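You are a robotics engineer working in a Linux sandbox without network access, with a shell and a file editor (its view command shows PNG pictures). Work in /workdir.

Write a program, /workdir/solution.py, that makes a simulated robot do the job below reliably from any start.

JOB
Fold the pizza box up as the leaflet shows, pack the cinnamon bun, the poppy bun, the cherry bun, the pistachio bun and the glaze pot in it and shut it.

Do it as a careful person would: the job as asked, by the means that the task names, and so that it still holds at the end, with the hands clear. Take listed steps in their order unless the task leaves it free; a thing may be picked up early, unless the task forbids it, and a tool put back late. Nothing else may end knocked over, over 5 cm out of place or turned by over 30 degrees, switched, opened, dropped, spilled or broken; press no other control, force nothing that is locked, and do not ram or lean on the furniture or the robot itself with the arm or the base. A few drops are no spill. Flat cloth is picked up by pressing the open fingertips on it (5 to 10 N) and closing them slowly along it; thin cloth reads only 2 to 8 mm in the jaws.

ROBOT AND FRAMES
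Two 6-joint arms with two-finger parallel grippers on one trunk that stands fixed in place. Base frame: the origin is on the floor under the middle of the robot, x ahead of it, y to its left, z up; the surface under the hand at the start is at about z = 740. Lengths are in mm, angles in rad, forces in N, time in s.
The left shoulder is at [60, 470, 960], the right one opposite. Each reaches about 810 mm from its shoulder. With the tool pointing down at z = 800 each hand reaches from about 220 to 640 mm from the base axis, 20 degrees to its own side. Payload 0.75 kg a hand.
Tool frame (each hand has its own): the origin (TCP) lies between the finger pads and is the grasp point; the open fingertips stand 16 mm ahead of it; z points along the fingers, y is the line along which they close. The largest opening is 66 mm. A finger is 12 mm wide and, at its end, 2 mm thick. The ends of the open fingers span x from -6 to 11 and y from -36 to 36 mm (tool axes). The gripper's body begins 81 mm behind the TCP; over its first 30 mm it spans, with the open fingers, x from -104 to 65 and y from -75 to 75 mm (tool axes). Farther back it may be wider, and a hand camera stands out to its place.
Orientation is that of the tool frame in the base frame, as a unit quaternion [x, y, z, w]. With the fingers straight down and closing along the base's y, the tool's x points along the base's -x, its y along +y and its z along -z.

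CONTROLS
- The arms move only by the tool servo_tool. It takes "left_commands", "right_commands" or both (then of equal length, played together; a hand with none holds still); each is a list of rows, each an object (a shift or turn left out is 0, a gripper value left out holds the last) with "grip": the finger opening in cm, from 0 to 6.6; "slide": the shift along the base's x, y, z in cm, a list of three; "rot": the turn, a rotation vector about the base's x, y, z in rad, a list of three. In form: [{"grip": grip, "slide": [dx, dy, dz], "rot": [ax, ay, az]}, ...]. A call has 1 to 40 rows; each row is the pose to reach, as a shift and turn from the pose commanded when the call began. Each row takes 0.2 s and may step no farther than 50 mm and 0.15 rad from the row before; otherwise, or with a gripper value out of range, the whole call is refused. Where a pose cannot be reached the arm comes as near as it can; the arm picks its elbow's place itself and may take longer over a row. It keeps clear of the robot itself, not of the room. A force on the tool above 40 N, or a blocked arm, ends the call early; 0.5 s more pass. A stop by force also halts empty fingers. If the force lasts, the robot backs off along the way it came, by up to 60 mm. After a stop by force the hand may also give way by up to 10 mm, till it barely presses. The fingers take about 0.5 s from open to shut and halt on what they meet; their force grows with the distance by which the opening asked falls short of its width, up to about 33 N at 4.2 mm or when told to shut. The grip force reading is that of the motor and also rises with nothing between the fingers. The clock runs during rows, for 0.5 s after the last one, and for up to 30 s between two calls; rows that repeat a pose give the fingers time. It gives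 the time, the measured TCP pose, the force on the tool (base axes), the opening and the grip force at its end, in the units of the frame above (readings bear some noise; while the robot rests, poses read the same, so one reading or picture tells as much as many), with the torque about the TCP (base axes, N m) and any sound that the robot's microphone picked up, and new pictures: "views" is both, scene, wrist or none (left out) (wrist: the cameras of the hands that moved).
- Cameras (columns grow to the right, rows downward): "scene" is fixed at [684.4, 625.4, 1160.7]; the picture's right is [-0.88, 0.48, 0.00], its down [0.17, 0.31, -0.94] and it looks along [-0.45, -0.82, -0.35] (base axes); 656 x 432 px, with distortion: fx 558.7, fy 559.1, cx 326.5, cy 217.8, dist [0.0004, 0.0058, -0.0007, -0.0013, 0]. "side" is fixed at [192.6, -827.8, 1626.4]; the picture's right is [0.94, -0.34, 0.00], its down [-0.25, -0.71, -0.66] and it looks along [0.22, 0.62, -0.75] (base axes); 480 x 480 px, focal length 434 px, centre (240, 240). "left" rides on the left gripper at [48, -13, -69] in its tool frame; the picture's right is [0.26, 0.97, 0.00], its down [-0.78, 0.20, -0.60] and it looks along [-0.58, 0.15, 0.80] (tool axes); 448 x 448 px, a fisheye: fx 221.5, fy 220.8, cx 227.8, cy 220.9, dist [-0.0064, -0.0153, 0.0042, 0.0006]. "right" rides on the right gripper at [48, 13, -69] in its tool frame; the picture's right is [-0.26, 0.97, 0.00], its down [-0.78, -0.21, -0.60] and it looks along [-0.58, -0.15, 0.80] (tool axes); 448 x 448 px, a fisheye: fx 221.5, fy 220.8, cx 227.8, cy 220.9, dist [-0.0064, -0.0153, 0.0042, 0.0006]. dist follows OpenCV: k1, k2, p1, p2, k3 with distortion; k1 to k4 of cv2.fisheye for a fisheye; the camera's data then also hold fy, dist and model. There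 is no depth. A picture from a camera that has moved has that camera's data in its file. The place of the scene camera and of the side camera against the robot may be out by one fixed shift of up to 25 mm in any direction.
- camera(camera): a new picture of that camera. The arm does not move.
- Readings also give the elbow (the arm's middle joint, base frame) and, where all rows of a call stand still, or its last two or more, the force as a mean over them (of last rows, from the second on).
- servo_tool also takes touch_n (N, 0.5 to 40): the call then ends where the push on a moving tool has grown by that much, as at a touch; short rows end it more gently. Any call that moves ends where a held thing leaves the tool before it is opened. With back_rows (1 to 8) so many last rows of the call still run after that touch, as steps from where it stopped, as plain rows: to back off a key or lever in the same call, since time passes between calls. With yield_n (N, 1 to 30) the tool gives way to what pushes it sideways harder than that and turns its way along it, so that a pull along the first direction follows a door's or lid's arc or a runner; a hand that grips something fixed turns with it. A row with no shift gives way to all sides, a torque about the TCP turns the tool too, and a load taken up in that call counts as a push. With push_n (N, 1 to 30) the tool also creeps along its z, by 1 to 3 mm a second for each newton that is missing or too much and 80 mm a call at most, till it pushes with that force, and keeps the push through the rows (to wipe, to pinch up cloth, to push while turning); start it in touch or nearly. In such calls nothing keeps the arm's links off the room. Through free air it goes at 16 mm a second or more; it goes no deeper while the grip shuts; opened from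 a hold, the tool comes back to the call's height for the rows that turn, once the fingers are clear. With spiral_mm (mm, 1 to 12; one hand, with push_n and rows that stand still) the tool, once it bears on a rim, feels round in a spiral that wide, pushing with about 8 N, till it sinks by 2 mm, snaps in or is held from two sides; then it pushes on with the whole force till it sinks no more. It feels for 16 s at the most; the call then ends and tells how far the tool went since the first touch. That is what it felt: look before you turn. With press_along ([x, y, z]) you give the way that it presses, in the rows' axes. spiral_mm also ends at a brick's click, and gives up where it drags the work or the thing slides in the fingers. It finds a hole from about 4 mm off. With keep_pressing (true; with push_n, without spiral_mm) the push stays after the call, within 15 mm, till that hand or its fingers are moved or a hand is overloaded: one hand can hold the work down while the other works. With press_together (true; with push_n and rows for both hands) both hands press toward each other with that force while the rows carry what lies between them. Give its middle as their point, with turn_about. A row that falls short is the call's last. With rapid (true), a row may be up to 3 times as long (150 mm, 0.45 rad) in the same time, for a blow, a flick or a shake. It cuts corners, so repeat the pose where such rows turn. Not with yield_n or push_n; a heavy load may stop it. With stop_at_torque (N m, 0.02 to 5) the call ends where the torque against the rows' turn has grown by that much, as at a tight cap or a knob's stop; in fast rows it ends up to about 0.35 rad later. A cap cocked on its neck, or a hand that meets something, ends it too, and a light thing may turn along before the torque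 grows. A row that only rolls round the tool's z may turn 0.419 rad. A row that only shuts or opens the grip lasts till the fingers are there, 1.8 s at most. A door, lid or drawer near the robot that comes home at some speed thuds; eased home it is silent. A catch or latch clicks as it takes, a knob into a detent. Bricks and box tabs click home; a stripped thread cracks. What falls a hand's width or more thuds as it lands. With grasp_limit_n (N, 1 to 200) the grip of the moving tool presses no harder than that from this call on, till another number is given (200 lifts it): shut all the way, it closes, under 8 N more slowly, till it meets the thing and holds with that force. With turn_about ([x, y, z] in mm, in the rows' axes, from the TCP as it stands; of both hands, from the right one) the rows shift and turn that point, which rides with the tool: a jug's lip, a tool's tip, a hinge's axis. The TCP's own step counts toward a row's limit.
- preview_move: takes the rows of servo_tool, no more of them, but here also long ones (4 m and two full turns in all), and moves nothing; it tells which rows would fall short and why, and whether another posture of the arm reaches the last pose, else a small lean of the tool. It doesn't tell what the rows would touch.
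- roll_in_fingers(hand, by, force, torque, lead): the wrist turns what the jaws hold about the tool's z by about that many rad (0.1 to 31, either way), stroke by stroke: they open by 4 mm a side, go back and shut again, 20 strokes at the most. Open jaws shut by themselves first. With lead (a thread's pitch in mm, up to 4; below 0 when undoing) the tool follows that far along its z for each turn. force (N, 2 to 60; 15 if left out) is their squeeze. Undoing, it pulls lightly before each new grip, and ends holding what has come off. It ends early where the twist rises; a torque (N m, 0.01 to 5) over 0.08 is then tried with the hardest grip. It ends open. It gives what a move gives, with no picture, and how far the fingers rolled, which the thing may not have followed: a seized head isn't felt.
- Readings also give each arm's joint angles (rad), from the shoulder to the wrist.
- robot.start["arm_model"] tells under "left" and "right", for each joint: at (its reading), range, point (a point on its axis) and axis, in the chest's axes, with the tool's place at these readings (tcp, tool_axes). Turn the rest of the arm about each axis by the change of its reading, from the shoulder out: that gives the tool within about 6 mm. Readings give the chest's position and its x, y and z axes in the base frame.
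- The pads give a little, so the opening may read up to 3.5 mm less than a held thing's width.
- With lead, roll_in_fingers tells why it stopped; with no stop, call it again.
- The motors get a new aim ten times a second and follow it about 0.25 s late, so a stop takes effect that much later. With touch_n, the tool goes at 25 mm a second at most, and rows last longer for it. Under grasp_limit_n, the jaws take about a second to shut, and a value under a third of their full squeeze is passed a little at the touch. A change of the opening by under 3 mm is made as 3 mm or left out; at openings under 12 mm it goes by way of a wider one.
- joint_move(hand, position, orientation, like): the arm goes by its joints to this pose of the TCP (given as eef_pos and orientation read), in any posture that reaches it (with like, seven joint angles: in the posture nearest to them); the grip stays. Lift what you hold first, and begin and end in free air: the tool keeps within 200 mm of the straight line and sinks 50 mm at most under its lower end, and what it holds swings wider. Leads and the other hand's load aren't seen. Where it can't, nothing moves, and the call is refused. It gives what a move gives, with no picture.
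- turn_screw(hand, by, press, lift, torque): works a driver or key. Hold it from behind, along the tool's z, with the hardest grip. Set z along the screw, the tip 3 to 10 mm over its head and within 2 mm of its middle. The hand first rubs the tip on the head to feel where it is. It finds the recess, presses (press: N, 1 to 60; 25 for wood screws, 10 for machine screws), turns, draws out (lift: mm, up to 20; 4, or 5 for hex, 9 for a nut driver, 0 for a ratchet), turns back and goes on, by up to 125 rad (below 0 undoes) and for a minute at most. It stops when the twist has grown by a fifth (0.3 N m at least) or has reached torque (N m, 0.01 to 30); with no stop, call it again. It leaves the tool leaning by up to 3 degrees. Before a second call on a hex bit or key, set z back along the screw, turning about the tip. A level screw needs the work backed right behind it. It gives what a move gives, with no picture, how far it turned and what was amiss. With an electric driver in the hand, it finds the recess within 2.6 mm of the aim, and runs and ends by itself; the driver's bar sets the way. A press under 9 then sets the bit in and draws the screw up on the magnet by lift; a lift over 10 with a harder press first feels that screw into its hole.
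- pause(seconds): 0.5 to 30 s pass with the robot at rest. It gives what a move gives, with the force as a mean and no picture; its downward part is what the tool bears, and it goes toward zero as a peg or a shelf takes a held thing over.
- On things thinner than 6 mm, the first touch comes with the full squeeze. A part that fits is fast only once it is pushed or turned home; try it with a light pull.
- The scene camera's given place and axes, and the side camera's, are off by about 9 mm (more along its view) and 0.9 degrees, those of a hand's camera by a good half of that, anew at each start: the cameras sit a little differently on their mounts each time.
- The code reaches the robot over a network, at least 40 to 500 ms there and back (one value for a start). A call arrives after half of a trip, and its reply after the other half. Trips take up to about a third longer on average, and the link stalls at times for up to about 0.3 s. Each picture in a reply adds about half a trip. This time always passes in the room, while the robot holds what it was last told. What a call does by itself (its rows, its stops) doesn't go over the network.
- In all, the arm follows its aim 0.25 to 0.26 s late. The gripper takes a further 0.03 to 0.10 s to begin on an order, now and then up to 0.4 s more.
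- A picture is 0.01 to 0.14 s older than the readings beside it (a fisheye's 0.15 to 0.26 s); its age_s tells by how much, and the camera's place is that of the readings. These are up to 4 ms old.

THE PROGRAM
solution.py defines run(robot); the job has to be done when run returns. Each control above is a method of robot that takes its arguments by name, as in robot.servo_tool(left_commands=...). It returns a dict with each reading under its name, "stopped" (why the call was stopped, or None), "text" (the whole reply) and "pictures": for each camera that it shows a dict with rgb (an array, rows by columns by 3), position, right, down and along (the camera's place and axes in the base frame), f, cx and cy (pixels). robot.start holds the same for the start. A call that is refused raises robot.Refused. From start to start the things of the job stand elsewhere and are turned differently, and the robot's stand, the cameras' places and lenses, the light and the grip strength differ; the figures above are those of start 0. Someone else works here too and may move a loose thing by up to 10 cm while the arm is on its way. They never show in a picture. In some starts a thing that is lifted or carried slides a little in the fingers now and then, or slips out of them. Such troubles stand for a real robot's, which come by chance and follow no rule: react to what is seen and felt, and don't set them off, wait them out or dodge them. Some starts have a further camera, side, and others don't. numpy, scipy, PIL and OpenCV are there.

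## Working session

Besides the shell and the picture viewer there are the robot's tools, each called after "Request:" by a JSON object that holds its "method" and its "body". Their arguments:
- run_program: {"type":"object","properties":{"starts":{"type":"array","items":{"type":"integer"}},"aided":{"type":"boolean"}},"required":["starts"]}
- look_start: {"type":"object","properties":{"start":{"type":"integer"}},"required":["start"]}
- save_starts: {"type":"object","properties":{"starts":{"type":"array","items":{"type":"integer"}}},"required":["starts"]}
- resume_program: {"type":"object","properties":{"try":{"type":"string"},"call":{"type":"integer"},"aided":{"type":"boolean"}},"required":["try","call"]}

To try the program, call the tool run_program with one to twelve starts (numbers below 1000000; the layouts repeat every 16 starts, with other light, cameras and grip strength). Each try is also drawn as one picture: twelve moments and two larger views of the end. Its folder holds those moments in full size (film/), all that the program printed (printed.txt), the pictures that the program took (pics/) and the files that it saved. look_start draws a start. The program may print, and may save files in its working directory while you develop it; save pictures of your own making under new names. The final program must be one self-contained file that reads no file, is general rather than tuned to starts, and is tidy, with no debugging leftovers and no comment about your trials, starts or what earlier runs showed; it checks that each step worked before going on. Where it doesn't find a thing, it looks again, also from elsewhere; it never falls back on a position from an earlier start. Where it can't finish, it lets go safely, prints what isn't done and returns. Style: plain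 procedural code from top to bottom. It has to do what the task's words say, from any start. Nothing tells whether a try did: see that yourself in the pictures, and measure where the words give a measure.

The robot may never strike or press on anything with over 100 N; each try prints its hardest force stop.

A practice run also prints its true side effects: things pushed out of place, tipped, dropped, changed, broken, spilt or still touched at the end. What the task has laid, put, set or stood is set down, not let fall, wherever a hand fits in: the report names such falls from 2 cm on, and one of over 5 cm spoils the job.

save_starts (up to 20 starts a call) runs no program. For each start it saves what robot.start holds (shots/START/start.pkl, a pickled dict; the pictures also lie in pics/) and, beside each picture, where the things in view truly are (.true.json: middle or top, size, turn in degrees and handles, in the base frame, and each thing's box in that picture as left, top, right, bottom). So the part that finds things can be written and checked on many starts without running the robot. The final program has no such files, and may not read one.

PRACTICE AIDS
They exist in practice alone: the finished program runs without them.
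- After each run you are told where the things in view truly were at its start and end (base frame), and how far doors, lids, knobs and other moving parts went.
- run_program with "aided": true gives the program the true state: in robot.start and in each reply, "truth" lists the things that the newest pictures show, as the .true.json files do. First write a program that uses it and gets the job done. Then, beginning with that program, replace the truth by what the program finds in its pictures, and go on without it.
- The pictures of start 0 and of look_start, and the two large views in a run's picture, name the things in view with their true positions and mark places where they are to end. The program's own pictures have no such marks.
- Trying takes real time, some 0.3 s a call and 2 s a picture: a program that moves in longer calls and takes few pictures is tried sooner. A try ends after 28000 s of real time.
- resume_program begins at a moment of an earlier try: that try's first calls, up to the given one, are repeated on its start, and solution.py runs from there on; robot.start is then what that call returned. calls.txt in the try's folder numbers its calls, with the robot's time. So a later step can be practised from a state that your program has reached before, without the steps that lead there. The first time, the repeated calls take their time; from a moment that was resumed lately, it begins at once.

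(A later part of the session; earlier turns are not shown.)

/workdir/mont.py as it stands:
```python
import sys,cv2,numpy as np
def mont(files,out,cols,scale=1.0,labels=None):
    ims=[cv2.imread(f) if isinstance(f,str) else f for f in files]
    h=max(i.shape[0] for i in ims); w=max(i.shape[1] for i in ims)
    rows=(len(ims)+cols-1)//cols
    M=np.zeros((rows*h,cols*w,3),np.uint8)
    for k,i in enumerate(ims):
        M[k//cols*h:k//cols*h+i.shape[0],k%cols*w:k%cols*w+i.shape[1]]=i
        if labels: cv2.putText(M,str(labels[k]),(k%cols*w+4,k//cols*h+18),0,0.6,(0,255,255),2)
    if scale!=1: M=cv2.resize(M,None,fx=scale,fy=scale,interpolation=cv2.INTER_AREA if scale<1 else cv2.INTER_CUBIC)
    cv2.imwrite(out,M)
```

View /workdir/tmp/a.png

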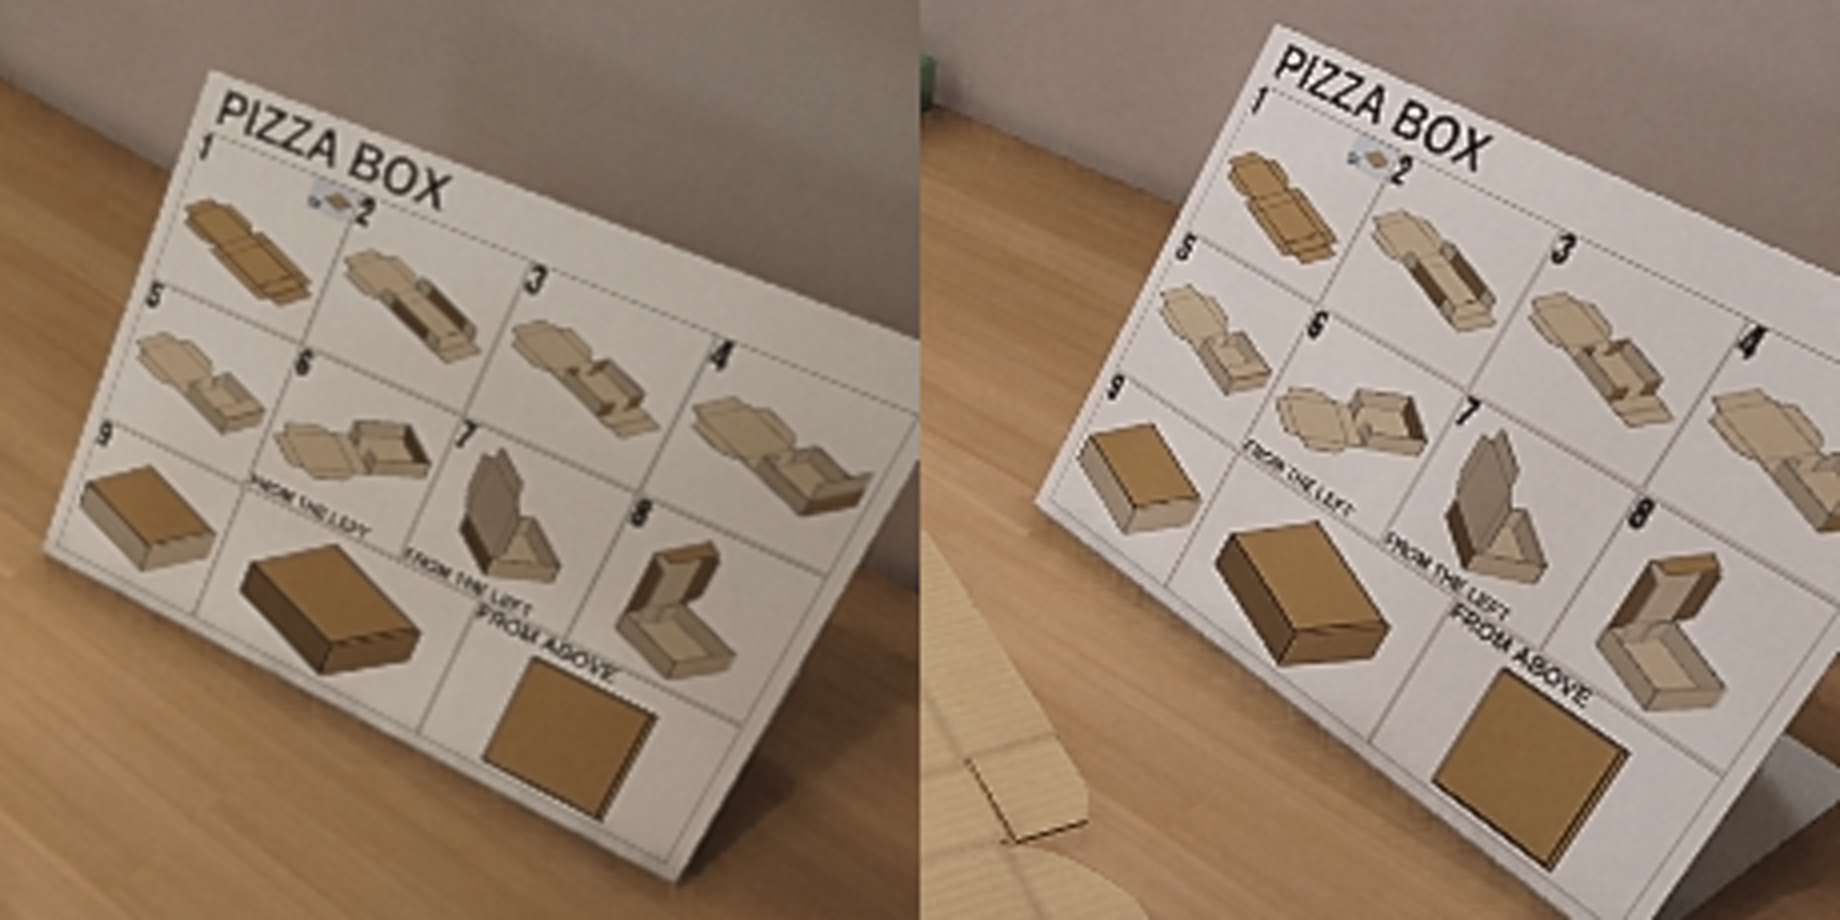

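```bash
cd /workdir; cat > lib0.py <<'E'
import numpy as np, cv2, json, pickle
from scipy.spatial.transform import Rotation as Rot
np.set_printoptions(precision=1,suppress=True,linewidth=200)
S={}
def init(robot):
    S['r']=robot; S['last']=robot.start
    for h in ('left','right'):
        S[h]=[np.array(robot.start[h+'_eef_pos'],float),Rot.from_quat(robot.start[h+'_orientation']).as_matrix(),robot.start[h+'_grip_width']]
def toolR(z,y):
    z=np.array(z,float); z/=np.linalg.norm(z); y=np.array(y,float); y=y-z*(y@z); y/=np.linalg.norm(y)
    return np.column_stack([np.cross(y,z),y,z])
def go(h,p,R=None,grip=None,step=30,views=None,hold=0,**kw):
    p0,R0,g0=S[h]; p=np.array(p,float)
    if R is None: R=R0
    rv=Rot.from_matrix(R@R0.T).as_rotvec()
    n=int(max(1,np.ceil(np.linalg.norm(p-p0)/step),np.ceil(np.linalg.norm(rv)/0.13)))
    rows=[{'slide':list((p-p0)*(i+1)/n/10),'rot':list(rv*(i+1)/n)} for i in range(n)]
    rows+=[dict(rows[-1]) for _ in range(hold)]
    if grip is not None:
        for r in rows: r['grip']=grip/10
    if views: kw['views']=views
    o=S['r'].servo_tool(**{h+'_commands':rows},**kw)
    S[h]=[p,R,grip if grip is not None else g0]; S['last']=o
    Rm=Rot.from_quat(o[h+'_orientation']).as_matrix()
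    print(h,'t',o['time_s'],'cmd',p,'err',np.array(o[h+'_eef_pos'])-p,'rerr',np.degrees(Rot.from_matrix(Rm@R.T).as_rotvec()),'F',o[h+'_force'],o['stopped'])
    return o
E
cat lib0.py > solution.py; cat >> solution.py <<'E'
def run(robot):
    init(robot)
    print(robot.start['truth'])
    o=go('right',[380,-200,1050],toolR([0.1,0,-1],[0,1,0]),views='both')
    print(o['text']); print(o.keys())
    o=go('right',[400,-330,1050],toolR([-0.3,0,-1],[0,1,0]),views='both')
    print(json.dumps(o['truth']))
    o=go('right',[400,-450,1000],toolR([-0.3,0,-1],[0,1,0]),views='both')
    print(json.dumps(o['truth']))
    o=go('right',[560,-380,930],toolR([0.3,0,-1],[0,1,0]),views='wrist')
    o=go('right',[600,-400,900],toolR([0.5,0,-1],[0,1,0]),views='wrist')
    o=go('right',[600,-300,900],toolR([0.5,0,-1],[0,1,0]),views='wrist')
    o=go('right',[450,-150,900],toolR([-0.3,0,-1],[0,1,0]),views='wrist')
    o=go('right',[450,-50,850],toolR([-0.3,0,-1],[0,1,0]),views='wrist',grip=0)
    print(o['text'])
E
```

```text
(no output)
```

Request:
{"method": "run_program", "body": {"starts": [0], "aided": true}}

```text
start 0: the program ran to its end; ended at 15 s after 8 calls; force stops 0; side effects: none; picture: runs/002_start0/film.png
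truly, at the start (base frame, mm): pizza box middle [431.0, -176.0, 741.0], turned -175.0 degrees; cinnamon bun middle [328.0, 72.0, 762.0]; pizza box inside top [431.0, -178.0, 743.0], turned -175.0 degrees; poppy bun middle [294.0, 155.0, 762.0]; cherry bun middle [412.0, 106.0, 762.0]; pistachio bun middle [377.0, 189.0, 762.0]; glaze pot middle [495.0, 140.0, 764.0], turned -68.0 degrees; pizza box right front ear middle [302.0, -65.0, 741.0], turned to -0.0 degrees (shut 90.0, open 0.0); pizza box right side middle [313.0, -187.0, 741.0], turned to 0.0 degrees (shut 90.0, open 0.0); pizza box front wall middle [419.0, -54.0, 741.0], turned to -0.0 degrees (shut 90.0, open 0.0); pizza box wall top middle [416.0, -24.0, 741.0], turned to -0.0 degrees (shut 90.0, open 0.0); pizza box inner wall middle [414.0, 5.0, 741.0], turned to 0.0 degrees (shut 90.0, open 0.0); dark serving board middle [394.0, 148.0, 745.0], turned -68.0 degrees; pizza box right back ear middle [325.0, -309.0, 741.0], turned to 0.0 degrees (shut 90.0, open 0.0); pizza box back wall middle [442.0, -299.0, 741.0], turned to -0.0 degrees (shut 90.0, open 0.0); pizza box left front ear middle [537.0, -43.0, 741.0], turned to -0.0 degrees (shut 90.0, open 0.0)
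truly, at the end (base frame, mm): pizza box middle [431.0, -176.0, 741.0], turned -175.0 degrees; cinnamon bun middle [328.0, 72.0, 762.0]; pizza box inside top [431.0, -178.0, 743.0], turned -175.0 degrees; poppy bun middle [294.0, 155.0, 762.0]; cherry bun middle [412.0, 106.0, 762.0]; pistachio bun middle [377.0, 189.0, 762.0]; glaze pot middle [495.0, 140.0, 764.0], turned -68.0 degrees; pizza box front wall middle [419.0, -54.0, 741.0], turned to -0.0 degrees (shut 90.0, open 0.0); pizza box wall top middle [416.0, -24.0, 741.0], turned to -0.0 degrees (shut 90.0, open 0.0); pizza box inner wall middle [414.0, 5.0, 741.0], turned to 0.0 degrees (shut 90.0, open 0.0); pizza box left front ear middle [537.0, -43.0, 741.0], turned to -0.0 degrees (shut 90.0, open 0.0); pizza box left side middle [548.0, -165.0, 741.0], turned to 0.0 degrees (shut 90.0, open 0.0); pizza box right front ear middle [302.0, -65.0, 741.0], turned to -0.0 degrees (shut 90.0, open 0.0); pizza box right side middle [313.0, -187.0, 741.0], turned to 0.0 degrees (shut 90.0, open 0.0); dark serving board middle [394.0, 148.0, 745.0], turned -68.0 degrees; pizza box back wall middle [442.0, -299.0, 741.0], turned to -0.0 degrees (shut 90.0, open 0.0)
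truly, parts that move: pizza box right front ear turns from 90 (shut) to 0 (open) degrees: -0 at the start, -0 to -0 on the way, -0 at the end; pizza box right side turns from 90 (shut) to 0 (open) degrees: 0 at the start, 0 to 0 on the way, 0 at the end; pizza box front wall turns from 90 (shut) to 0 (open) degrees: -0 at the start, -0 to -0 on the way, -0 at the end; pizza box wall top turns from 90 (shut) to 0 (open) degrees: -0 at the start, -0 to -0 on the way, -0 at the end; pizza box inner wall turns from 90 (shut) to 0 (open) degrees: 0 at the start, 0 to 0 on the way, 0 at the end; pizza box right back ear turns from 90 (shut) to 0 (open) degrees: 0 at the start, 0 to 0 on the way, 0 at the end; pizza box back wall turns from 90 (shut) to 0 (open) degrees: -0 at the start, -0 to -0 on the way, -0 at the end; pizza box left front ear turns from 90 (shut) to 0 (open) degrees: -0 at the start, -0 to -0 on the way, -0 at the end
.09, 0.0], "pivot": [440.0, -273.0, 741.0], "now": -0.0, "shut_open": [90.0, 0.0]}, {"name": "pizza box right back ear", "centre": [325.0, -309.0, 741.0], "handles": [[331.0, -332.0, 741.0]], "moves": "turns", "axis": [-1.0, -0.09, 0.0], "pivot": [321.0, -280.0, 741.0], "now": 0.0, "shut_open": [90.0, 0.0]}, {"name": "pizza box left lid wing", "centre": [561.0, -410.0, 741.0], "handles": [[578.0, -421.0, 741.0]], "moves": "turns", "axis": [0.09, -1.0, 0.0], "pivot": [540.0, -409.0, 741.0], "now": 0.0, "shut_open": [90.0, 0.0]}, {"name": "dark serving board", "centre": [394.0, 148.0, 745.0], "size": [180.0, 270.0, 10.0], "yaw": -68.0, "tilt": 0, "foot_top_z": [740.0, 750.0]}, {"name": "pizza box left back ear", "centre": [560.0, -287.0, 741.0], "handles": [[551.0, -311.0, 741.0]], "moves": "turns", "axis": [-1.0, -0.09, 0.0], "pivot": [558.0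, -258.0, 741.0], "now": 0.0, "shut_open": [90.0, 0.0]}, {"name": "box leaflet", "centre": [708.0, -505.0, 873.0], "size": [420.0, 193.0, 265.0], "yaw": -93.0, "tilt": 0, "foot_top_z": [740.0, 1005.0]}]
right t 7.9 cmd [ 560. -380.  930.] err [-5.3 -1.8  2.2] rerr [0.6 0.7 0.3] F [-10.2, -2.4, -0.4] None
right t 9.2 cmd [ 600. -400.  900.] err [-1.5  2.6  6.4] rerr [ 0.9 -0.1  0.3] F [1.0, -0.4, 4.4] None
right t 10.8 cmd [ 600. -300.  900.] err [-3.6 -2.1  1.2] rerr [ 0.6 -0.   0.4] F [-11.4, -4.3, -0.9] None
right t 13.3 cmd [ 450. -150.  900.] err [-1.7 -1.9  1.8] rerr [ 0.3 -0.6 -0.4] F [-14.1, -9.7, -1.8] None
right t 15.0 cmd [450. -50. 850.] err [  0.2 -18.7  11.7] rerr [ 0.5 -0.6 -0.4] F [-4.3, -4.5, 1.5] None
time_s: 15.0
left_eef_pos: [321.8, 148.9, 1046.8]
left_orientation: [0.0, 1.0, 0.004, -0.003]
left_force: [0.0, -0.2, -0.1]
left_ft_torque: [0.0, -0.09, -0.03]
left_grip_width: 66.0
left_gripper_force: 0.0
left_joint angles: [0.887, 0.195, 0.0, 1.363, 0.0, 1.595, 0.885]
left_elbow: [133.9, 380.0, 1243.2]
right_eef_pos: [450.2, -68.7, 861.7]
right_orientation: [0.003, 0.99, 0.005, -0.14]
right_force: [-4.3, -4.5, 1.5]
right_ft_torque: [0.12, -0.27, -0.01]
right_grip_width: 0.0
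right_gripper_force: 23.5
right_joint angles: [0.73, 1.199, 0.0, 0.237, 0.208, 1.904, 0.784]
right_elbow: [283.9, -269.0, 1013.9]
right hand out of reach, approached as far as the arm can: row 4 (row 4: joint 2 at its end (1 is at the shoulder); short by 19.0 mm and 0.0 rad)
right joints allow a turn about the tool's z of: [2.269, -3.84]
chest position: [0.1, -0.1, 960.1]
chest axes: [[1.0, 0.0, 0.0], [0.0, 1.0, 0.0], [0.0, 0.0, 1.0]]
```

```bash
cd /workdir; ls -R runs/002_start0 | head -60; cat runs/002_start0/calls.txt; grep -v '^\[{' runs/002_start0/printed.txt | head -40; python3 -c "
from mont import *
import glob
f=sorted(glob.glob('runs/002_start0/pics/*right.png'))
mont(f[1:],'tmp/a.png',4,1,[x[-13:] for x in f[1:]])"
```

```text
runs/002_start0:
calls.txt
film
film.png
pics
printed.txt
solution.py

runs/002_start0/film:
00_0s.png
01_0s.png
02_1s.png
03_1s.png
04_4s.png
05_4s.png
06_6s.png
07_6s.png
08_11s.png
09_11s.png
10_15s.png
11_15s.png

runs/002_start0/pics:
000_left.json
000_left.png
000_right.json
000_right.png
000_scene.json
000_scene.png
000_side.json
000_side.png
001_right.json
001_right.png
001_scene.json
001_scene.png
002_right.json
002_right.png
002_scene.json
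002_scene.png
003_right.json
003_right.png
003_scene.json
003_scene.png
004_right.json
004_right.png
005_right.json
005_right.png
006_right.json
006_right.png
008_right.json
008_right.png
009_right.json
009_right.png
1 1.5 s servo_tool
2 3.5 s servo_tool
3 5.5 s servo_tool
4 7.9 s servo_tool
5 9.2 s servo_tool
6 10.8 s servo_tool
7 13.3 s servo_tool
8 15.0 s servo_tool
right t 1.5 cmd [ 380. -200. 1050.] err [ 2.4  3.5 -8.2] rerr [-0.3  1.1  0.1] F [7.5, 7.2, 1.0] None
time_s: 1.5
left_eef_pos: [321.7, 148.9, 1046.6]
left_orientation: [0.0, 1.0, 0.004, -0.003]
left_force: [-1.1, 1.2, -2.0]
left_ft_torque: [-0.05, -0.12, -0.01]
left_grip_width: 66.0
left_gripper_force: 0.1
left_joint angles: [0.887, 0.195, 0.0, 1.365, 0.0, 1.593, 0.885]
left_elbow: [133.9, 380.0, 1243.2]
right_eef_pos: [382.4, -196.5, 1041.8]
right_orientation: [-0.001, 0.999, -0.003, 0.04]
right_force: [7.5, 7.2, 1.0]
right_ft_torque: [0.15, -0.01, -0.04]
right_grip_width: 66.0
right_gripper_force: 0.0
right_joint angles: [0.731, 0.178, 0.0, 1.407, -0.058, 1.503, 0.731]
right_elbow: [142.9, -395.1, 1245.0]
right joints allow a turn about the tool's z of: [2.269, -3.665]
chest position: [0.1, -0.1, 960.1]
chest axes: [[1.0, 0.0, 0.0], [0.0, 1.0, 0.0], [0.0, 0.0, 1.0]]
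dict_keys(['stopped', 'text', 'time_s', 'left_eef_pos', 'left_orientation', 'left_force', 'left_ft_torque', 'left_grip_width', 'left_gripper_force', 'left_joint angles', 'left_elbow', 'right_eef_pos', 'right_orientation', 'right_force', 'right_ft_torque', 'right_grip_width', 'right_gripper_force', 'right_joint angles', 'right_elbow', "right joints allow a turn about the tool's z of", 'chest position', 'chest axes', 'truth', 'pictures'])
right t 3.5 cmd [ 400. -330. 1050.] err [0.  0.3 5.4] rerr [ 0.3 -0.7 -0.6] F [-8.4, -3.3, -3.4] None
right t 5.5 cmd [ 400. -450. 1000.] err [ 1.   2.1 -2.8] rerr [ 0.6  1.4 -0.6] F [12.7, 1.0, 1.9] None
right t 7.9 cmd [ 560. -380.  930.] err [-5.3 -1.8  2.2] rerr [0.6 0.7 0.3] F [-10.2, -2.4, -0.4] None
right t 9.2 cmd [ 600. -400.  900.] err [-1.5  2.6  6.4] rerr [ 0.9 -0.1  0.3] F [1.0, -0.4, 4.4] None
right t 10.8 cmd [ 600. -300.  900.] err [-3.6 -2.1  1.2] rerr [ 0.6 -0.   0.4] F [-11.4, -4.3, -0.9] None
right t 13.3 cmd [ 450. -150.  900.] err [-1.7 -1.9  1.8] rerr [ 0.3 -0.6 -0.4] F [-14.1, -9.7, -1.8] None
right t 15.0 cmd [450. -50. 850.] err [  0.2 -18.7  11.7] rerr [ 0.5 -0.6 -0.4] F [-4.3, -4.5, 1.5] None
time_s: 15.0
left_eef_pos: [321.8, 148.9, 1046.8]
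left_orientation: [0.0, 1.0, 0.004, -0.003]
left_force: [0.0, -0.2, -0.1]
left_ft_torque: [0.0, -0.09, -0.03]
left_grip_width: 66.0
left_gripper_force: 0.0
left_joint angles: [0.887, 0.195, 0.0, 1.363, 0.0, 1.595, 0.885]
left_elbow: [133.9, 380.0, 1243.2]
right_eef_pos: [450.2, -68.7, 861.7]
right_orientation: [0.003, 0.99, 0.005, -0.14]
```

View /workdir/tmp/a.png

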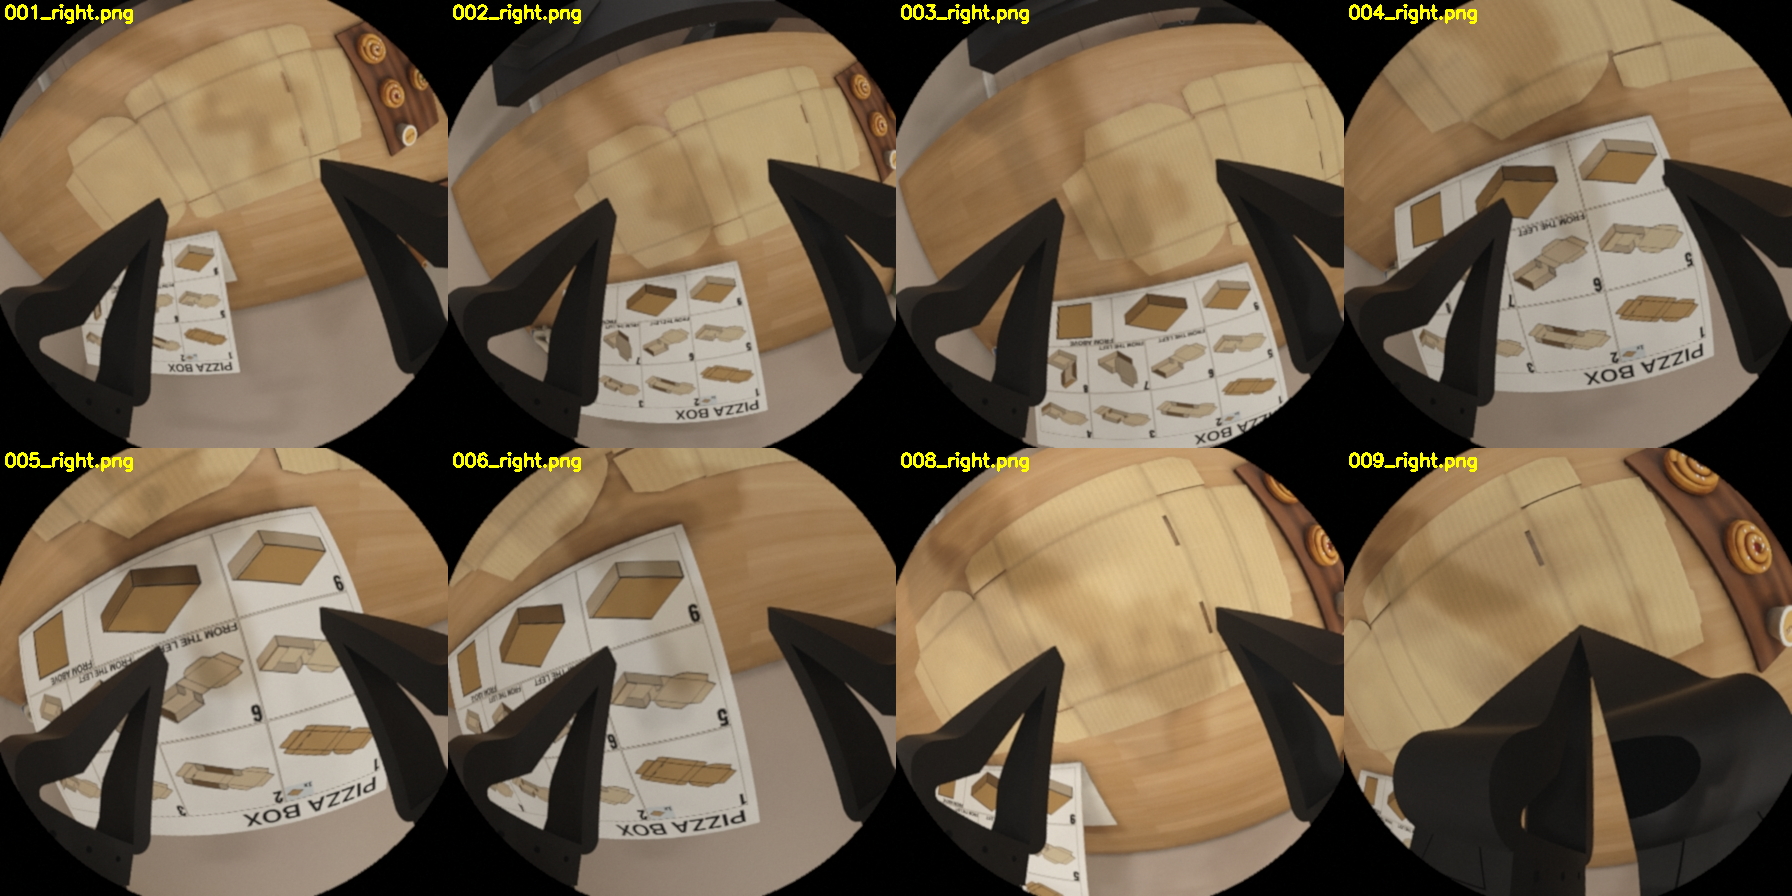

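View /workdir/runs/002_start0/film.png

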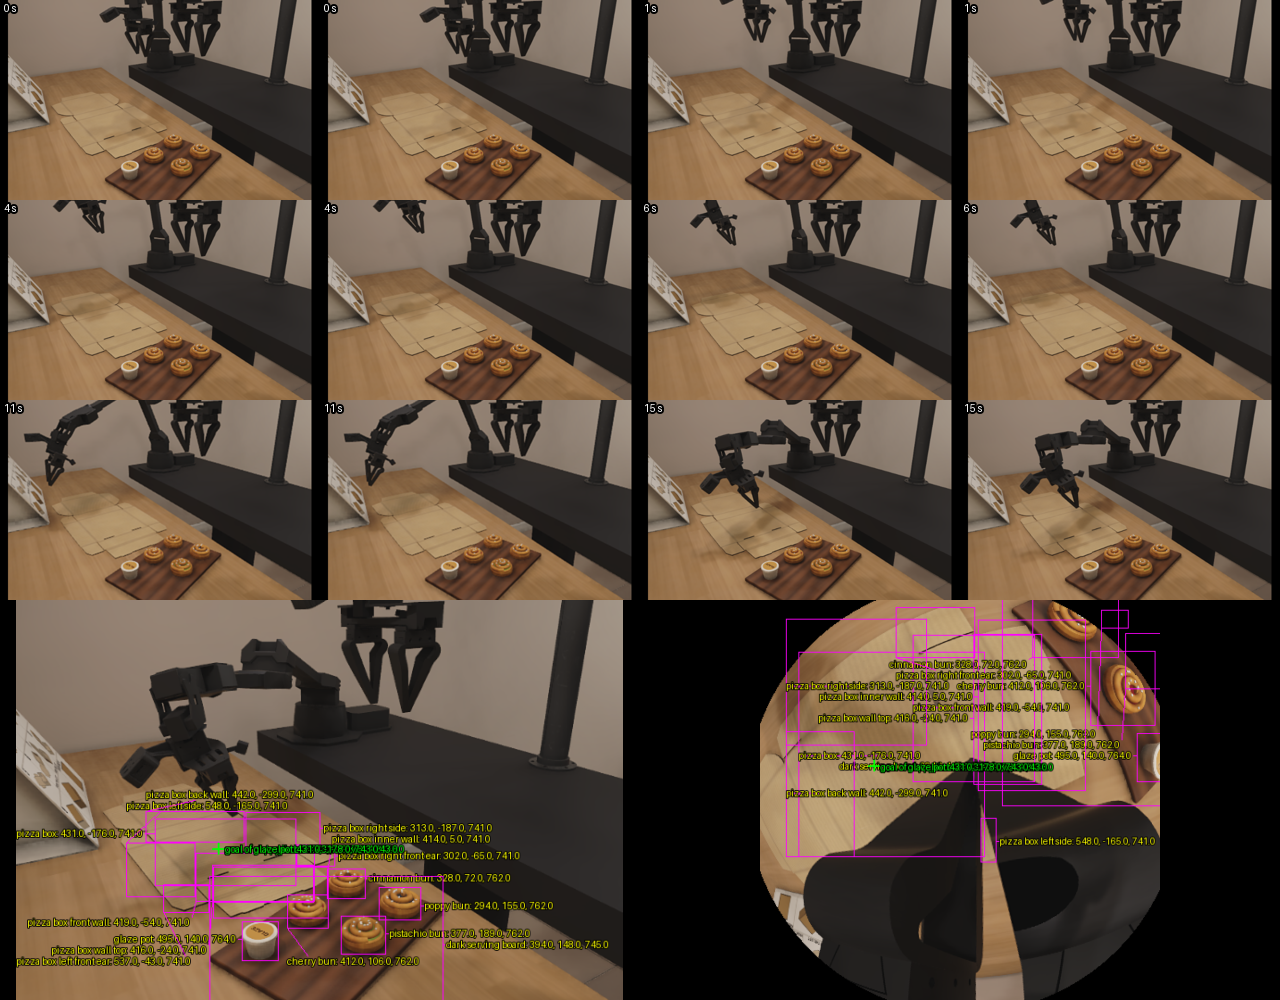

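```bash
cd /workdir; python3 -c "
import json,numpy as np
T={}
for l in open('runs/002_start0/printed.txt'):
    if l.startswith('[{\"'):
        for t in json.loads(l): T[t['name']]=t
b=T['pizza box']; c=np.array(b['centre']); y=np.radians(-174.75)
R=np.array([[np.cos(y),-np.sin(y),0],[np.sin(y),np.cos(y),0],[0,0,1]])
np.set_printoptions(precision=1,suppress=True,linewidth=200)
for k,t in T.items():
    if 'pivot' in t: print(k,R.T@(np.array(t['centre'])-c),R.T@(np.array(t['pivot'])-c),R.T@np.array(t['axis']),t['shut_open'],[R.T@(np.array(h)-c) for h in t.get('handles',[])])
    else: print(t)
import cv2
from mont import *
a=cv2.imread('runs/002_start0/pics/005_right.png')[::-1,::-1]
b=cv2.imread('runs/002_start0/pics/003_right.png')[::-1,::-1][0:224,50:274]
mont([cv2.resize(a,None,fx=2,fy=2,interpolation=cv2.INTER_CUBIC),cv2.resize(b,None,fx=4,fy=4,interpolation=cv2.INTER_CUBIC)],'tmp/a.png',2,1)
"
```

```text
{'name': 'pizza box', 'centre': [431.0, -176.0, 741.0], 'size': [183.0, 193.0, 3.0], 'yaw': -175.0, 'tilt': 0, 'foot_top_z': [740.0, 743.0]}
{'name': 'cinnamon bun', 'centre': [328.0, 72.0, 762.0], 'corners': [[307.0, 55.0, 761.0], [345.0, 50.0, 761.0], [350.0, 88.0, 761.0], [312.0, 93.0, 761.0]], 'top_z': 778.0}
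{'name': 'pizza box inside', 'top': [431.0, -178.0, 743.0], 'size': [156.0, 156.0], 'yaw': -175.0}
{'name': 'poppy bun', 'centre': [294.0, 155.0, 762.0], 'corners': [[271.0, 140.0, 759.0], [310.0, 134.0, 761.0], [316.0, 172.0, 761.0], [279.0, 178.0, 760.0]], 'top_z': 778.0}
{'name': 'cherry bun', 'centre': [412.0, 106.0, 762.0], 'corners': [[390.0, 89.0, 761.0], [426.0, 83.0, 759.0], [434.0, 121.0, 759.0], [395.0, 127.0, 761.0]], 'top_z': 779.0}
{'name': 'pistachio bun', 'centre': [377.0, 189.0, 762.0], 'corners': [[356.0, 172.0, 761.0], [394.0, 168.0, 761.0], [399.0, 206.0, 761.0], [361.0, 211.0, 761.0]], 'top_z': 778.0}
{'name': 'glaze pot', 'centre': [495.0, 140.0, 764.0], 'size': [43.0, 43.0, 29.0], 'yaw': -68.0, 'tilt': 0, 'foot_top_z': [750.0, 779.0]}
{'name': 'dark serving board', 'centre': [394.0, 148.0, 745.0], 'size': [180.0, 270.0, 10.0], 'yaw': -68.0, 'tilt': 0, 'foot_top_z': [740.0, 750.0]}
pizza box back wall [  0.3 123.5   0. ] [-0.1 97.4  0. ] [ 1. -0.  0.] [90.0, 0.0] []
pizza box right back ear [117.7 122.7   0. ] [119.1  93.5   0. ] [ 1. -0.  0.] [90.0, 0.0] [array([113.9, 146.2,   0. ])]
pizza box lid [  0.1 242.    0. ] [ -0.3 149.7   0. ] [ 1. -0.  0.] [90.0, 0.0] []
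pizza box right lid wing [107.9 245.2   0. ] [ 86.5 242.1   0. ] [-0. -1.  0.] [90.0, 0.0] [array([124.1, 257.7,   0. ])]
pizza box inner wall [   0.4 -181.8    0. ] [   0.8 -155.7    0. ] [-1.  0.  0.] [90.0, 0.0] [array([   0.7, -199.9,    0. ])]
pizza box left back ear [-118.3  122.3    0. ] [-119.    93.3    0. ] [ 1. -0.  0.] [90.0, 0.0] [array([-107.1,  145.4,    0. ])]
pizza box right side [118.5   0.2   0. ] [91.4  0.6  0. ] [-0. -1.  0.] [90.0, 0.0] []
pizza box left lid wing [-108.   244.9    0. ] [-87.2 242.    0. ] [0. 1. 0.] [90.0, 0.0] [array([-124. ,  257.4,    0. ])]
pizza box lid flap [ -0.5 355.5   0. ] [ -0.5 333.4   0. ] [ 1. -0.  0.] [90.0, 0.0] [array([ -0.2, 369.6,   0. ])]
{'name': 'box leaflet', 'centre': [708.0, -505.0, 873.0], 'size': [420.0, 193.0, 265.0], 'yaw': -93.0, 'tilt': 0, 'foot_top_z': [740.0, 1005.0]}
```

View /workdir/tmp/a.png

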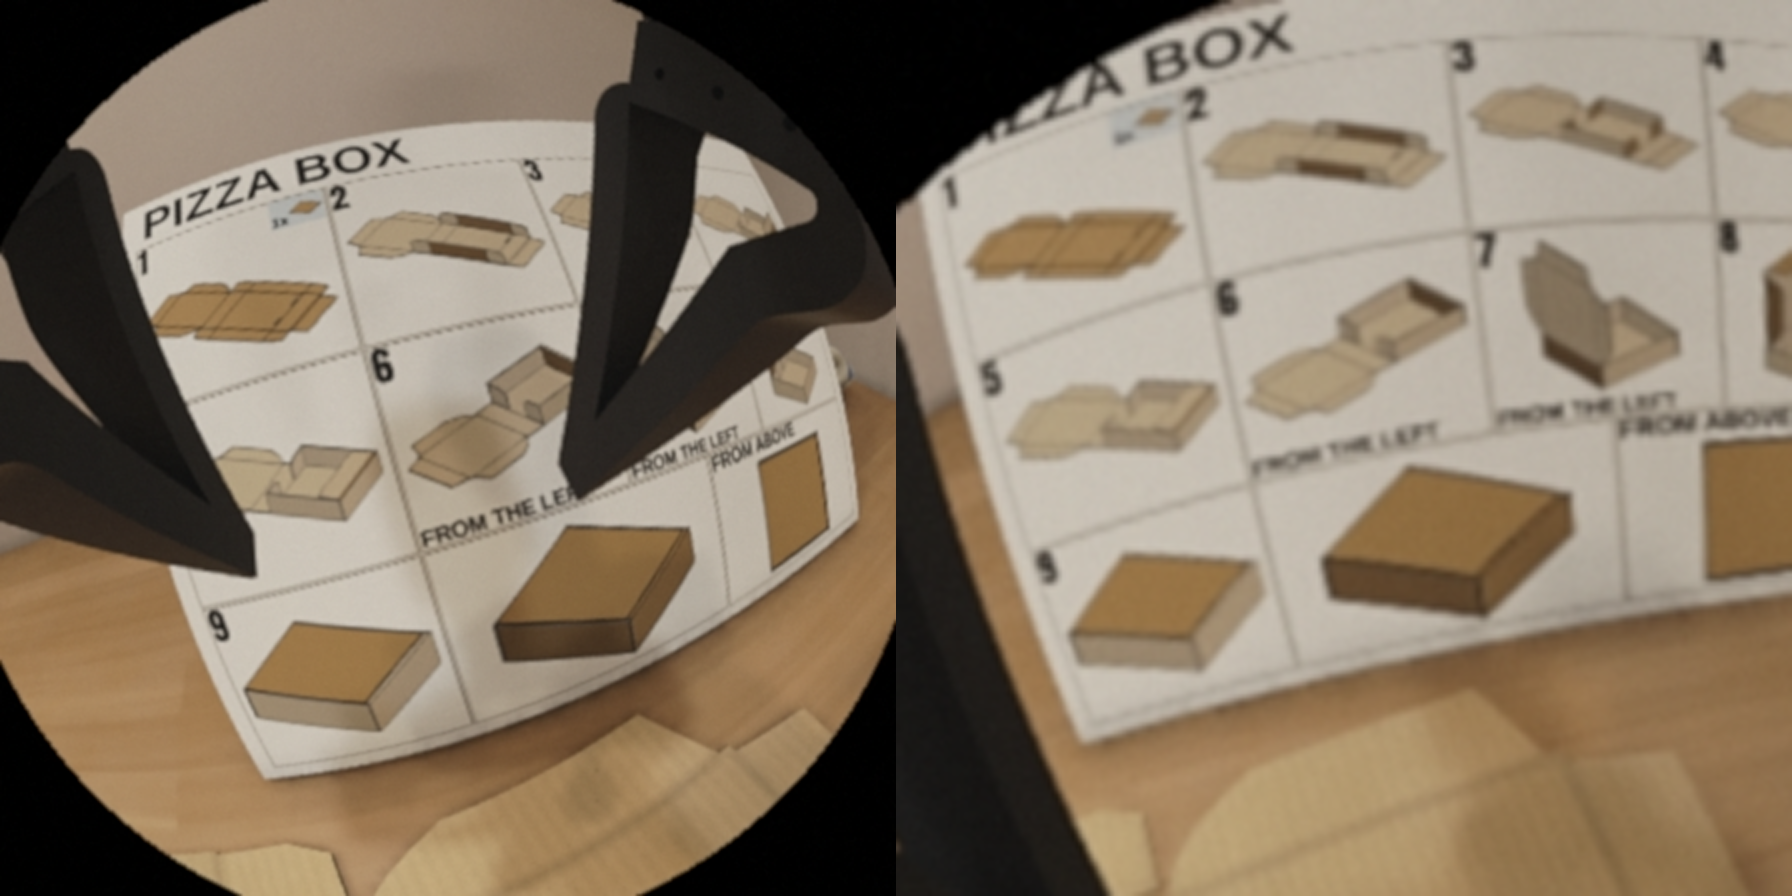

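```bash
cd /workdir; cat > cam.py <<'E'
import numpy as np, cv2, json, glob
from scipy.spatial.transform import Rotation as Rot
np.set_printoptions(precision=1,suppress=True,linewidth=200)
def load(base):
    d=json.load(open(base+'.json'))
    for k in ('position','right','down','along','dist'):
        if k in d: d[k]=np.array(d[k],float)
    d['rgb']=cv2.imread(base+'.png')[:,:,::-1].copy()
    return d
def camRT(p):
    R=np.column_stack([p['right'],p['down'],p['along']]); u,s,v=np.linalg.svd(R)
    return u@v,np.array(p['position'],float)
def projc(p,Q):
    x,y,z=Q[...,0],Q[...,1],Q[...,2]
    fy=p.get('fy',p['f'])
    if p.get('model')=='fisheye':
        r=np.hypot(x,y)+1e-9; th=np.arctan2(r,z); k=p['dist']; t2=th*th
        s=th*(1+t2*(k[0]+t2*(k[1]+t2*(k[2]+t2*k[3]))))/r
        return np.stack([p['cx']+p['f']*x*s,p['cy']+fy*y*s],-1)
    z=np.maximum(z,1e-3); a=x/z;b=y/z
    if 'dist' in p:
        k=p['dist']; r2=np.minimum(a*a+b*b,4); s=1+r2*(k[0]+r2*(k[1]+r2*k[4]))
        a,b=a*s+2*k[2]*a*b+k[3]*(r2+2*a*a),b*s+k[2]*(r2+2*b*b)+2*k[3]*a*b
    return np.stack([p['cx']+p['f']*a,p['cy']+fy*b],-1)
def proj(p,P,RT=None):
    R,t=RT or camRT(p)
    return projc(p,(np.asarray(P,float)-t)@R)
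def Rz(a): return np.array([[np.cos(a),-np.sin(a),0],[np.sin(a),np.cos(a),0],[0,0,1]])
def rectify(p,c,yaw,xr,yr,s,RT=None):
    X,Y=np.meshgrid(np.arange(xr[0],xr[1],1/s),np.arange(yr[0],yr[1],1/s),indexing='ij')
    P=np.stack([X,Y,0*X],-1)@Rz(yaw).T+c
    uv=proj(p,P,RT).astype(np.float32)
    return cv2.remap(p['rgb'],uv[...,0],uv[...,1],cv2.INTER_CUBIC)
E
python3 -c "
from cam import *
from mont import *
L=[]
for n in ['001_right','002_right','003_right','008_right','000_side','003_scene']:
    p=load('runs/002_start0/pics/'+n)
    im=rectify(p,np.array([431,-176,743.]),np.radians(-174.75),(-190,190),(-250,420),1.3)[:,:,::-1].copy()
    for x in (-91.5,91.5,-145,145): cv2.line(im,(0,int((x+190)*1.3)),(900,int((x+190)*1.3)),(255,0,0),1)
    for y in (-96.5,96.5,-149.5,149.5,333): cv2.line(im,(int((y+250)*1.3),0),(int((y+250)*1.3),900),(255,0,0),1)
    L.append(im)
mont(L,'tmp/a.png',2)
"
```

```text
(no output)
```

View /workdir/tmp/a.png

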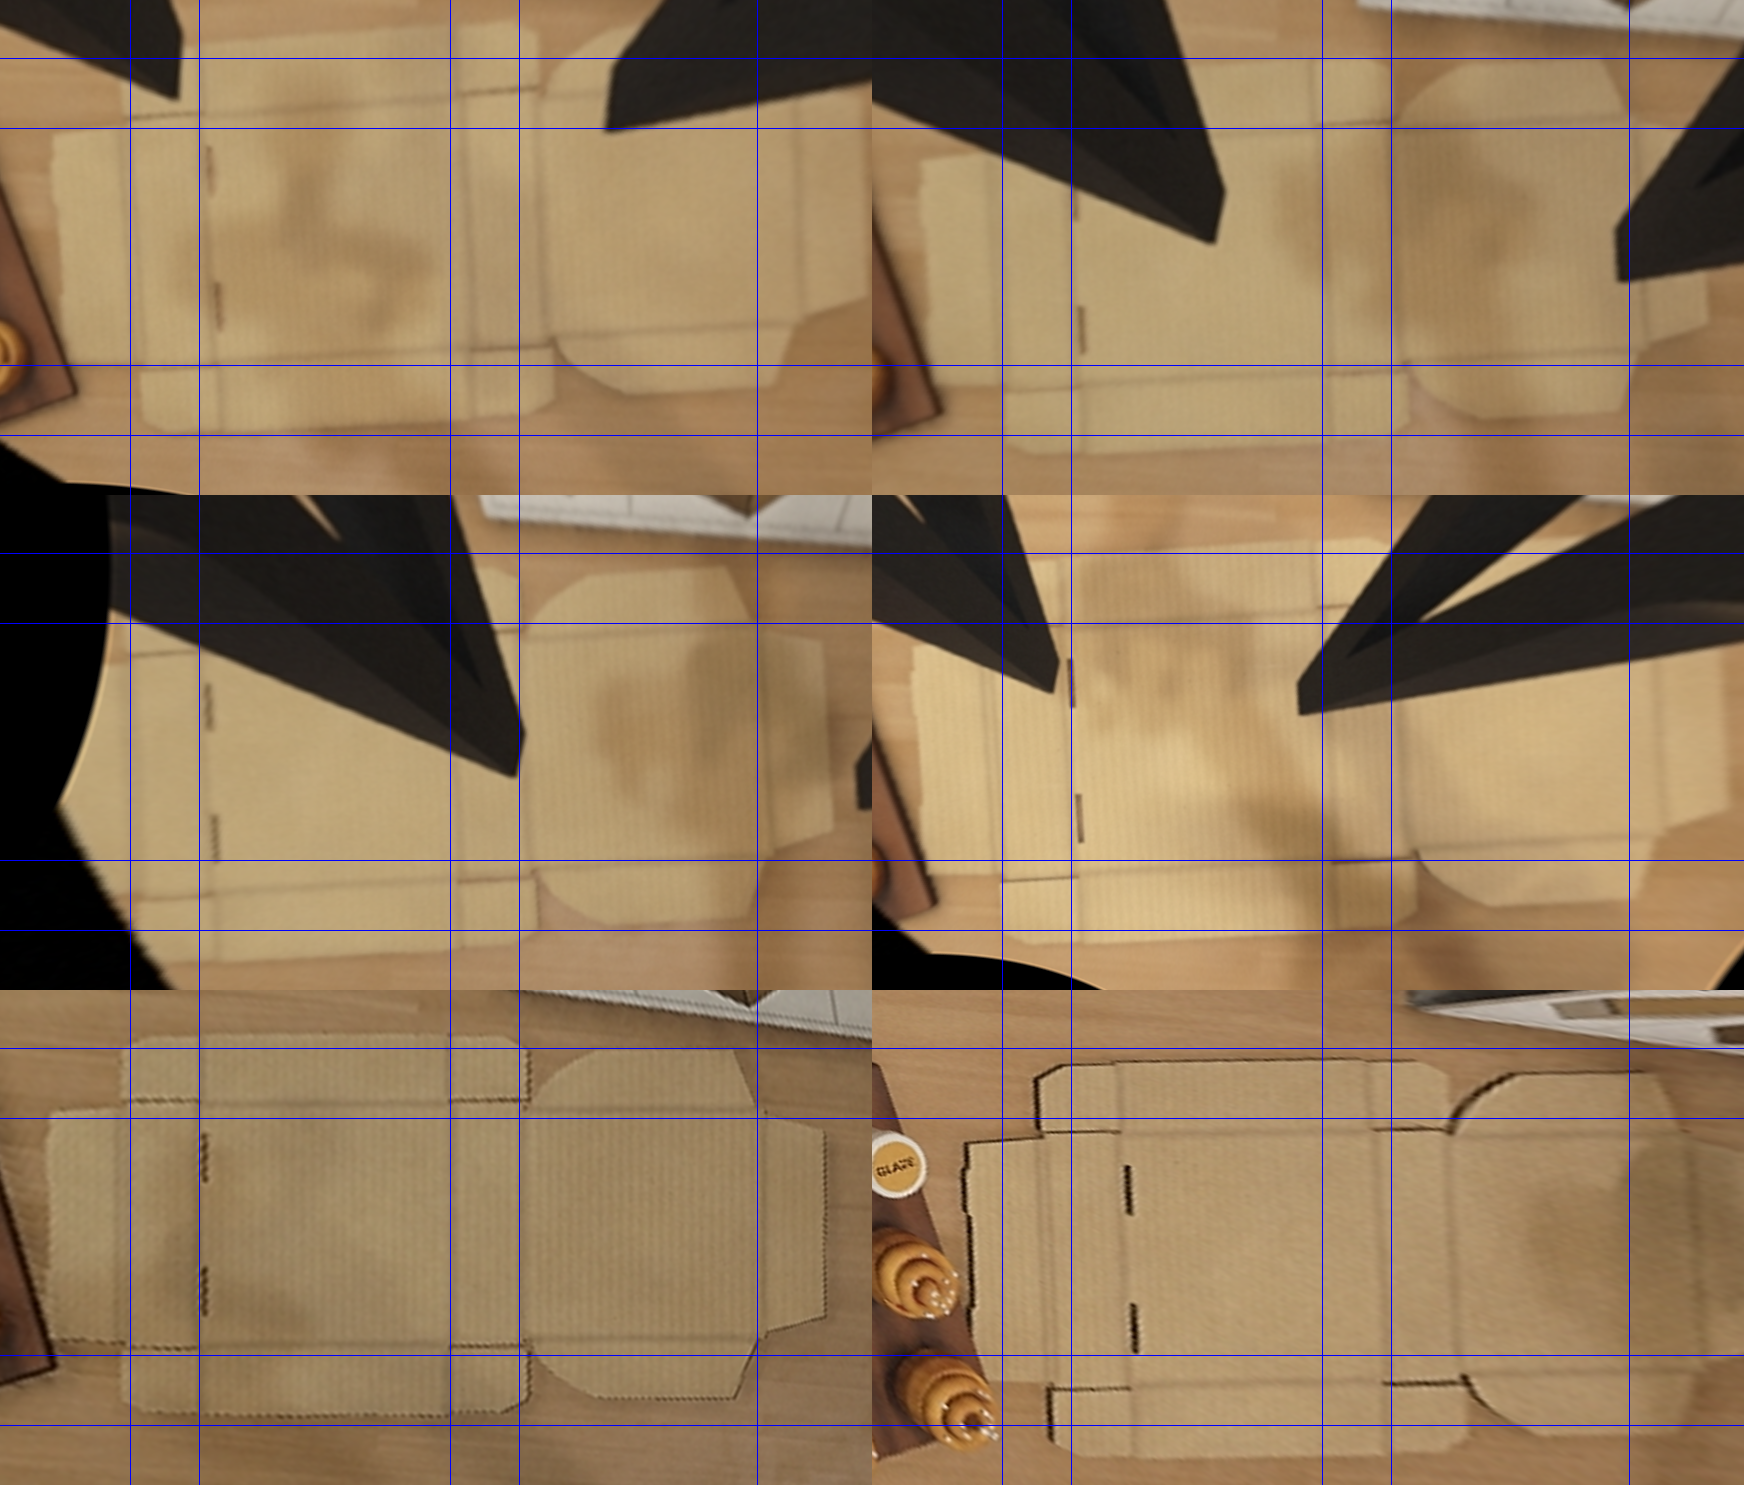

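```bash
cd /workdir; cat > kin.py <<'E'
import numpy as np, pickle
from scipy.spatial.transform import Rotation as Rot
np.set_printoptions(precision=2,suppress=True,linewidth=200)
d=pickle.load(open('/workdir/shots/0/start.pkl','rb'))
AM=d['arm_model']; CH=np.array([0,0,960.])
def fk(h,q):
    m=AM[h]; R=np.eye(3); t=np.zeros(3)
    for i in range(7):
        a=np.array(m['axis'][i],float)
        if not a.any(): continue
        Ri=Rot.from_rotvec(a/np.linalg.norm(a)*(q[i]-m['at'][i])).as_matrix(); p=np.array(m['point'][i])
        t=t+R@(p-Ri@p); R=R@Ri
    return R@np.array(m['tcp'])+t+CH, R@np.array(m['tool_axes']).T
if __name__=='__main__':
    for h in AM:
        P=np.array(AM[h]['point']); print(np.linalg.norm(np.diff(P,axis=0),axis=1), np.linalg.norm(P[-2]-AM[h]['tcp']))
        for q in ([0]*7,[0,1.22,0,0.035,0,0,0],[0,0,0,np.pi/2,0,0,0],[0,0,0,np.pi/2,0,np.pi/2,0],[0.5,0,0,np.pi/2,0,np.pi/2,0],[0,0,0,np.pi/2,0.5,np.pi/2,0],[0,0,0,np.pi/2,0,np.pi/2,0.5]):
            p,R=fk(h,q); print(h,q,p,R.T.ravel())
E
python3 kin.py
```

```text
[ 48.     0.   305.85 199.95 100.01 104.71] 199.71301910491462
left [0, 0, 0, 0, 0, 0, 0] [ 119.6   469.92 1759.67] [ 1. -0.  0.  0.  1.  0. -0. -0.  1.]
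left [0, 1.22, 0, 0.035, 0, 0, 0] [ 837.17  469.88 1162.31] [ 0.31 -0.   -0.95  0.    1.   -0.    0.95 -0.    0.31]
left [0, 0, 0, 1.5707963267948966, 0, 0, 0] [ 619.29  469.89 1260.  ] [ 0. -0. -1.  0.  1. -0.  1. -0.  0.]
left [0, 0, 0, 1.5707963267948966, 0, 1.5707963267948966, 0] [ 419.59  469.91 1060.27] [-1. -0. -0. -0.  1.  0.  0.  0. -1.]
left [0.5, 0, 0, 1.5707963267948966, 0, 1.5707963267948966, 0] [ 375.53  297.53 1060.27] [-0.88  0.48 -0.    0.48  0.88  0.    0.   -0.   -1.  ]
left [0, 0, 0, 1.5707963267948966, 0.5, 1.5707963267948966, 0] [ 419.58  374.15 1084.76] [-1.   -0.   -0.   -0.    0.88 -0.48  0.   -0.48 -0.88]
left [0, 0, 0, 1.5707963267948966, 0, 1.5707963267948966, 0.5] [ 419.62  469.96 1060.27] [-0.88 -0.48 -0.   -0.48  0.88  0.    0.    0.   -1.  ]
[ 48.1    0.   305.87 200.06 100.02 104.71] 199.71301910491462
right [0, 0, 0, 0, 0, 0, 0] [ 119.49 -469.99 1759.82] [ 1.  0.  0. -0.  1.  0. -0. -0.  1.]
right [0, 1.22, 0, 0.035, 0, 0, 0] [ 837.28 -469.99 1162.46] [ 0.31  0.   -0.95 -0.    1.    0.    0.95 -0.    0.31]
right [0, 0, 0, 1.5707963267948966, 0, 0, 0] [ 619.29 -469.99 1260.02] [ 0.  0. -1.  0.  1.  0.  1. -0.  0.]
right [0, 0, 0, 1.5707963267948966, 0, 1.5707963267948966, 0] [ 419.63 -469.97 1060.25] [-1.  0. -0.  0.  1.  0.  0.  0. -1.]
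right [0.5, 0, 0, 1.5707963267948966, 0, 1.5707963267948966, 0] [ 375.59 -297.56 1060.25] [-0.88 -0.48 -0.   -0.48  0.88  0.    0.    0.   -1.  ]
right [0, 0, 0, 1.5707963267948966, 0.5, 1.5707963267948966, 0] [ 419.63 -374.23 1084.71] [-1.    0.   -0.    0.    0.88  0.48  0.    0.48 -0.88]
right [0, 0, 0, 1.5707963267948966, 0, 1.5707963267948966, 0.5] [ 419.64 -470.03 1060.25] [-0.88  0.48 -0.    0.48  0.88  0.    0.   -0.   -1.  ]
```

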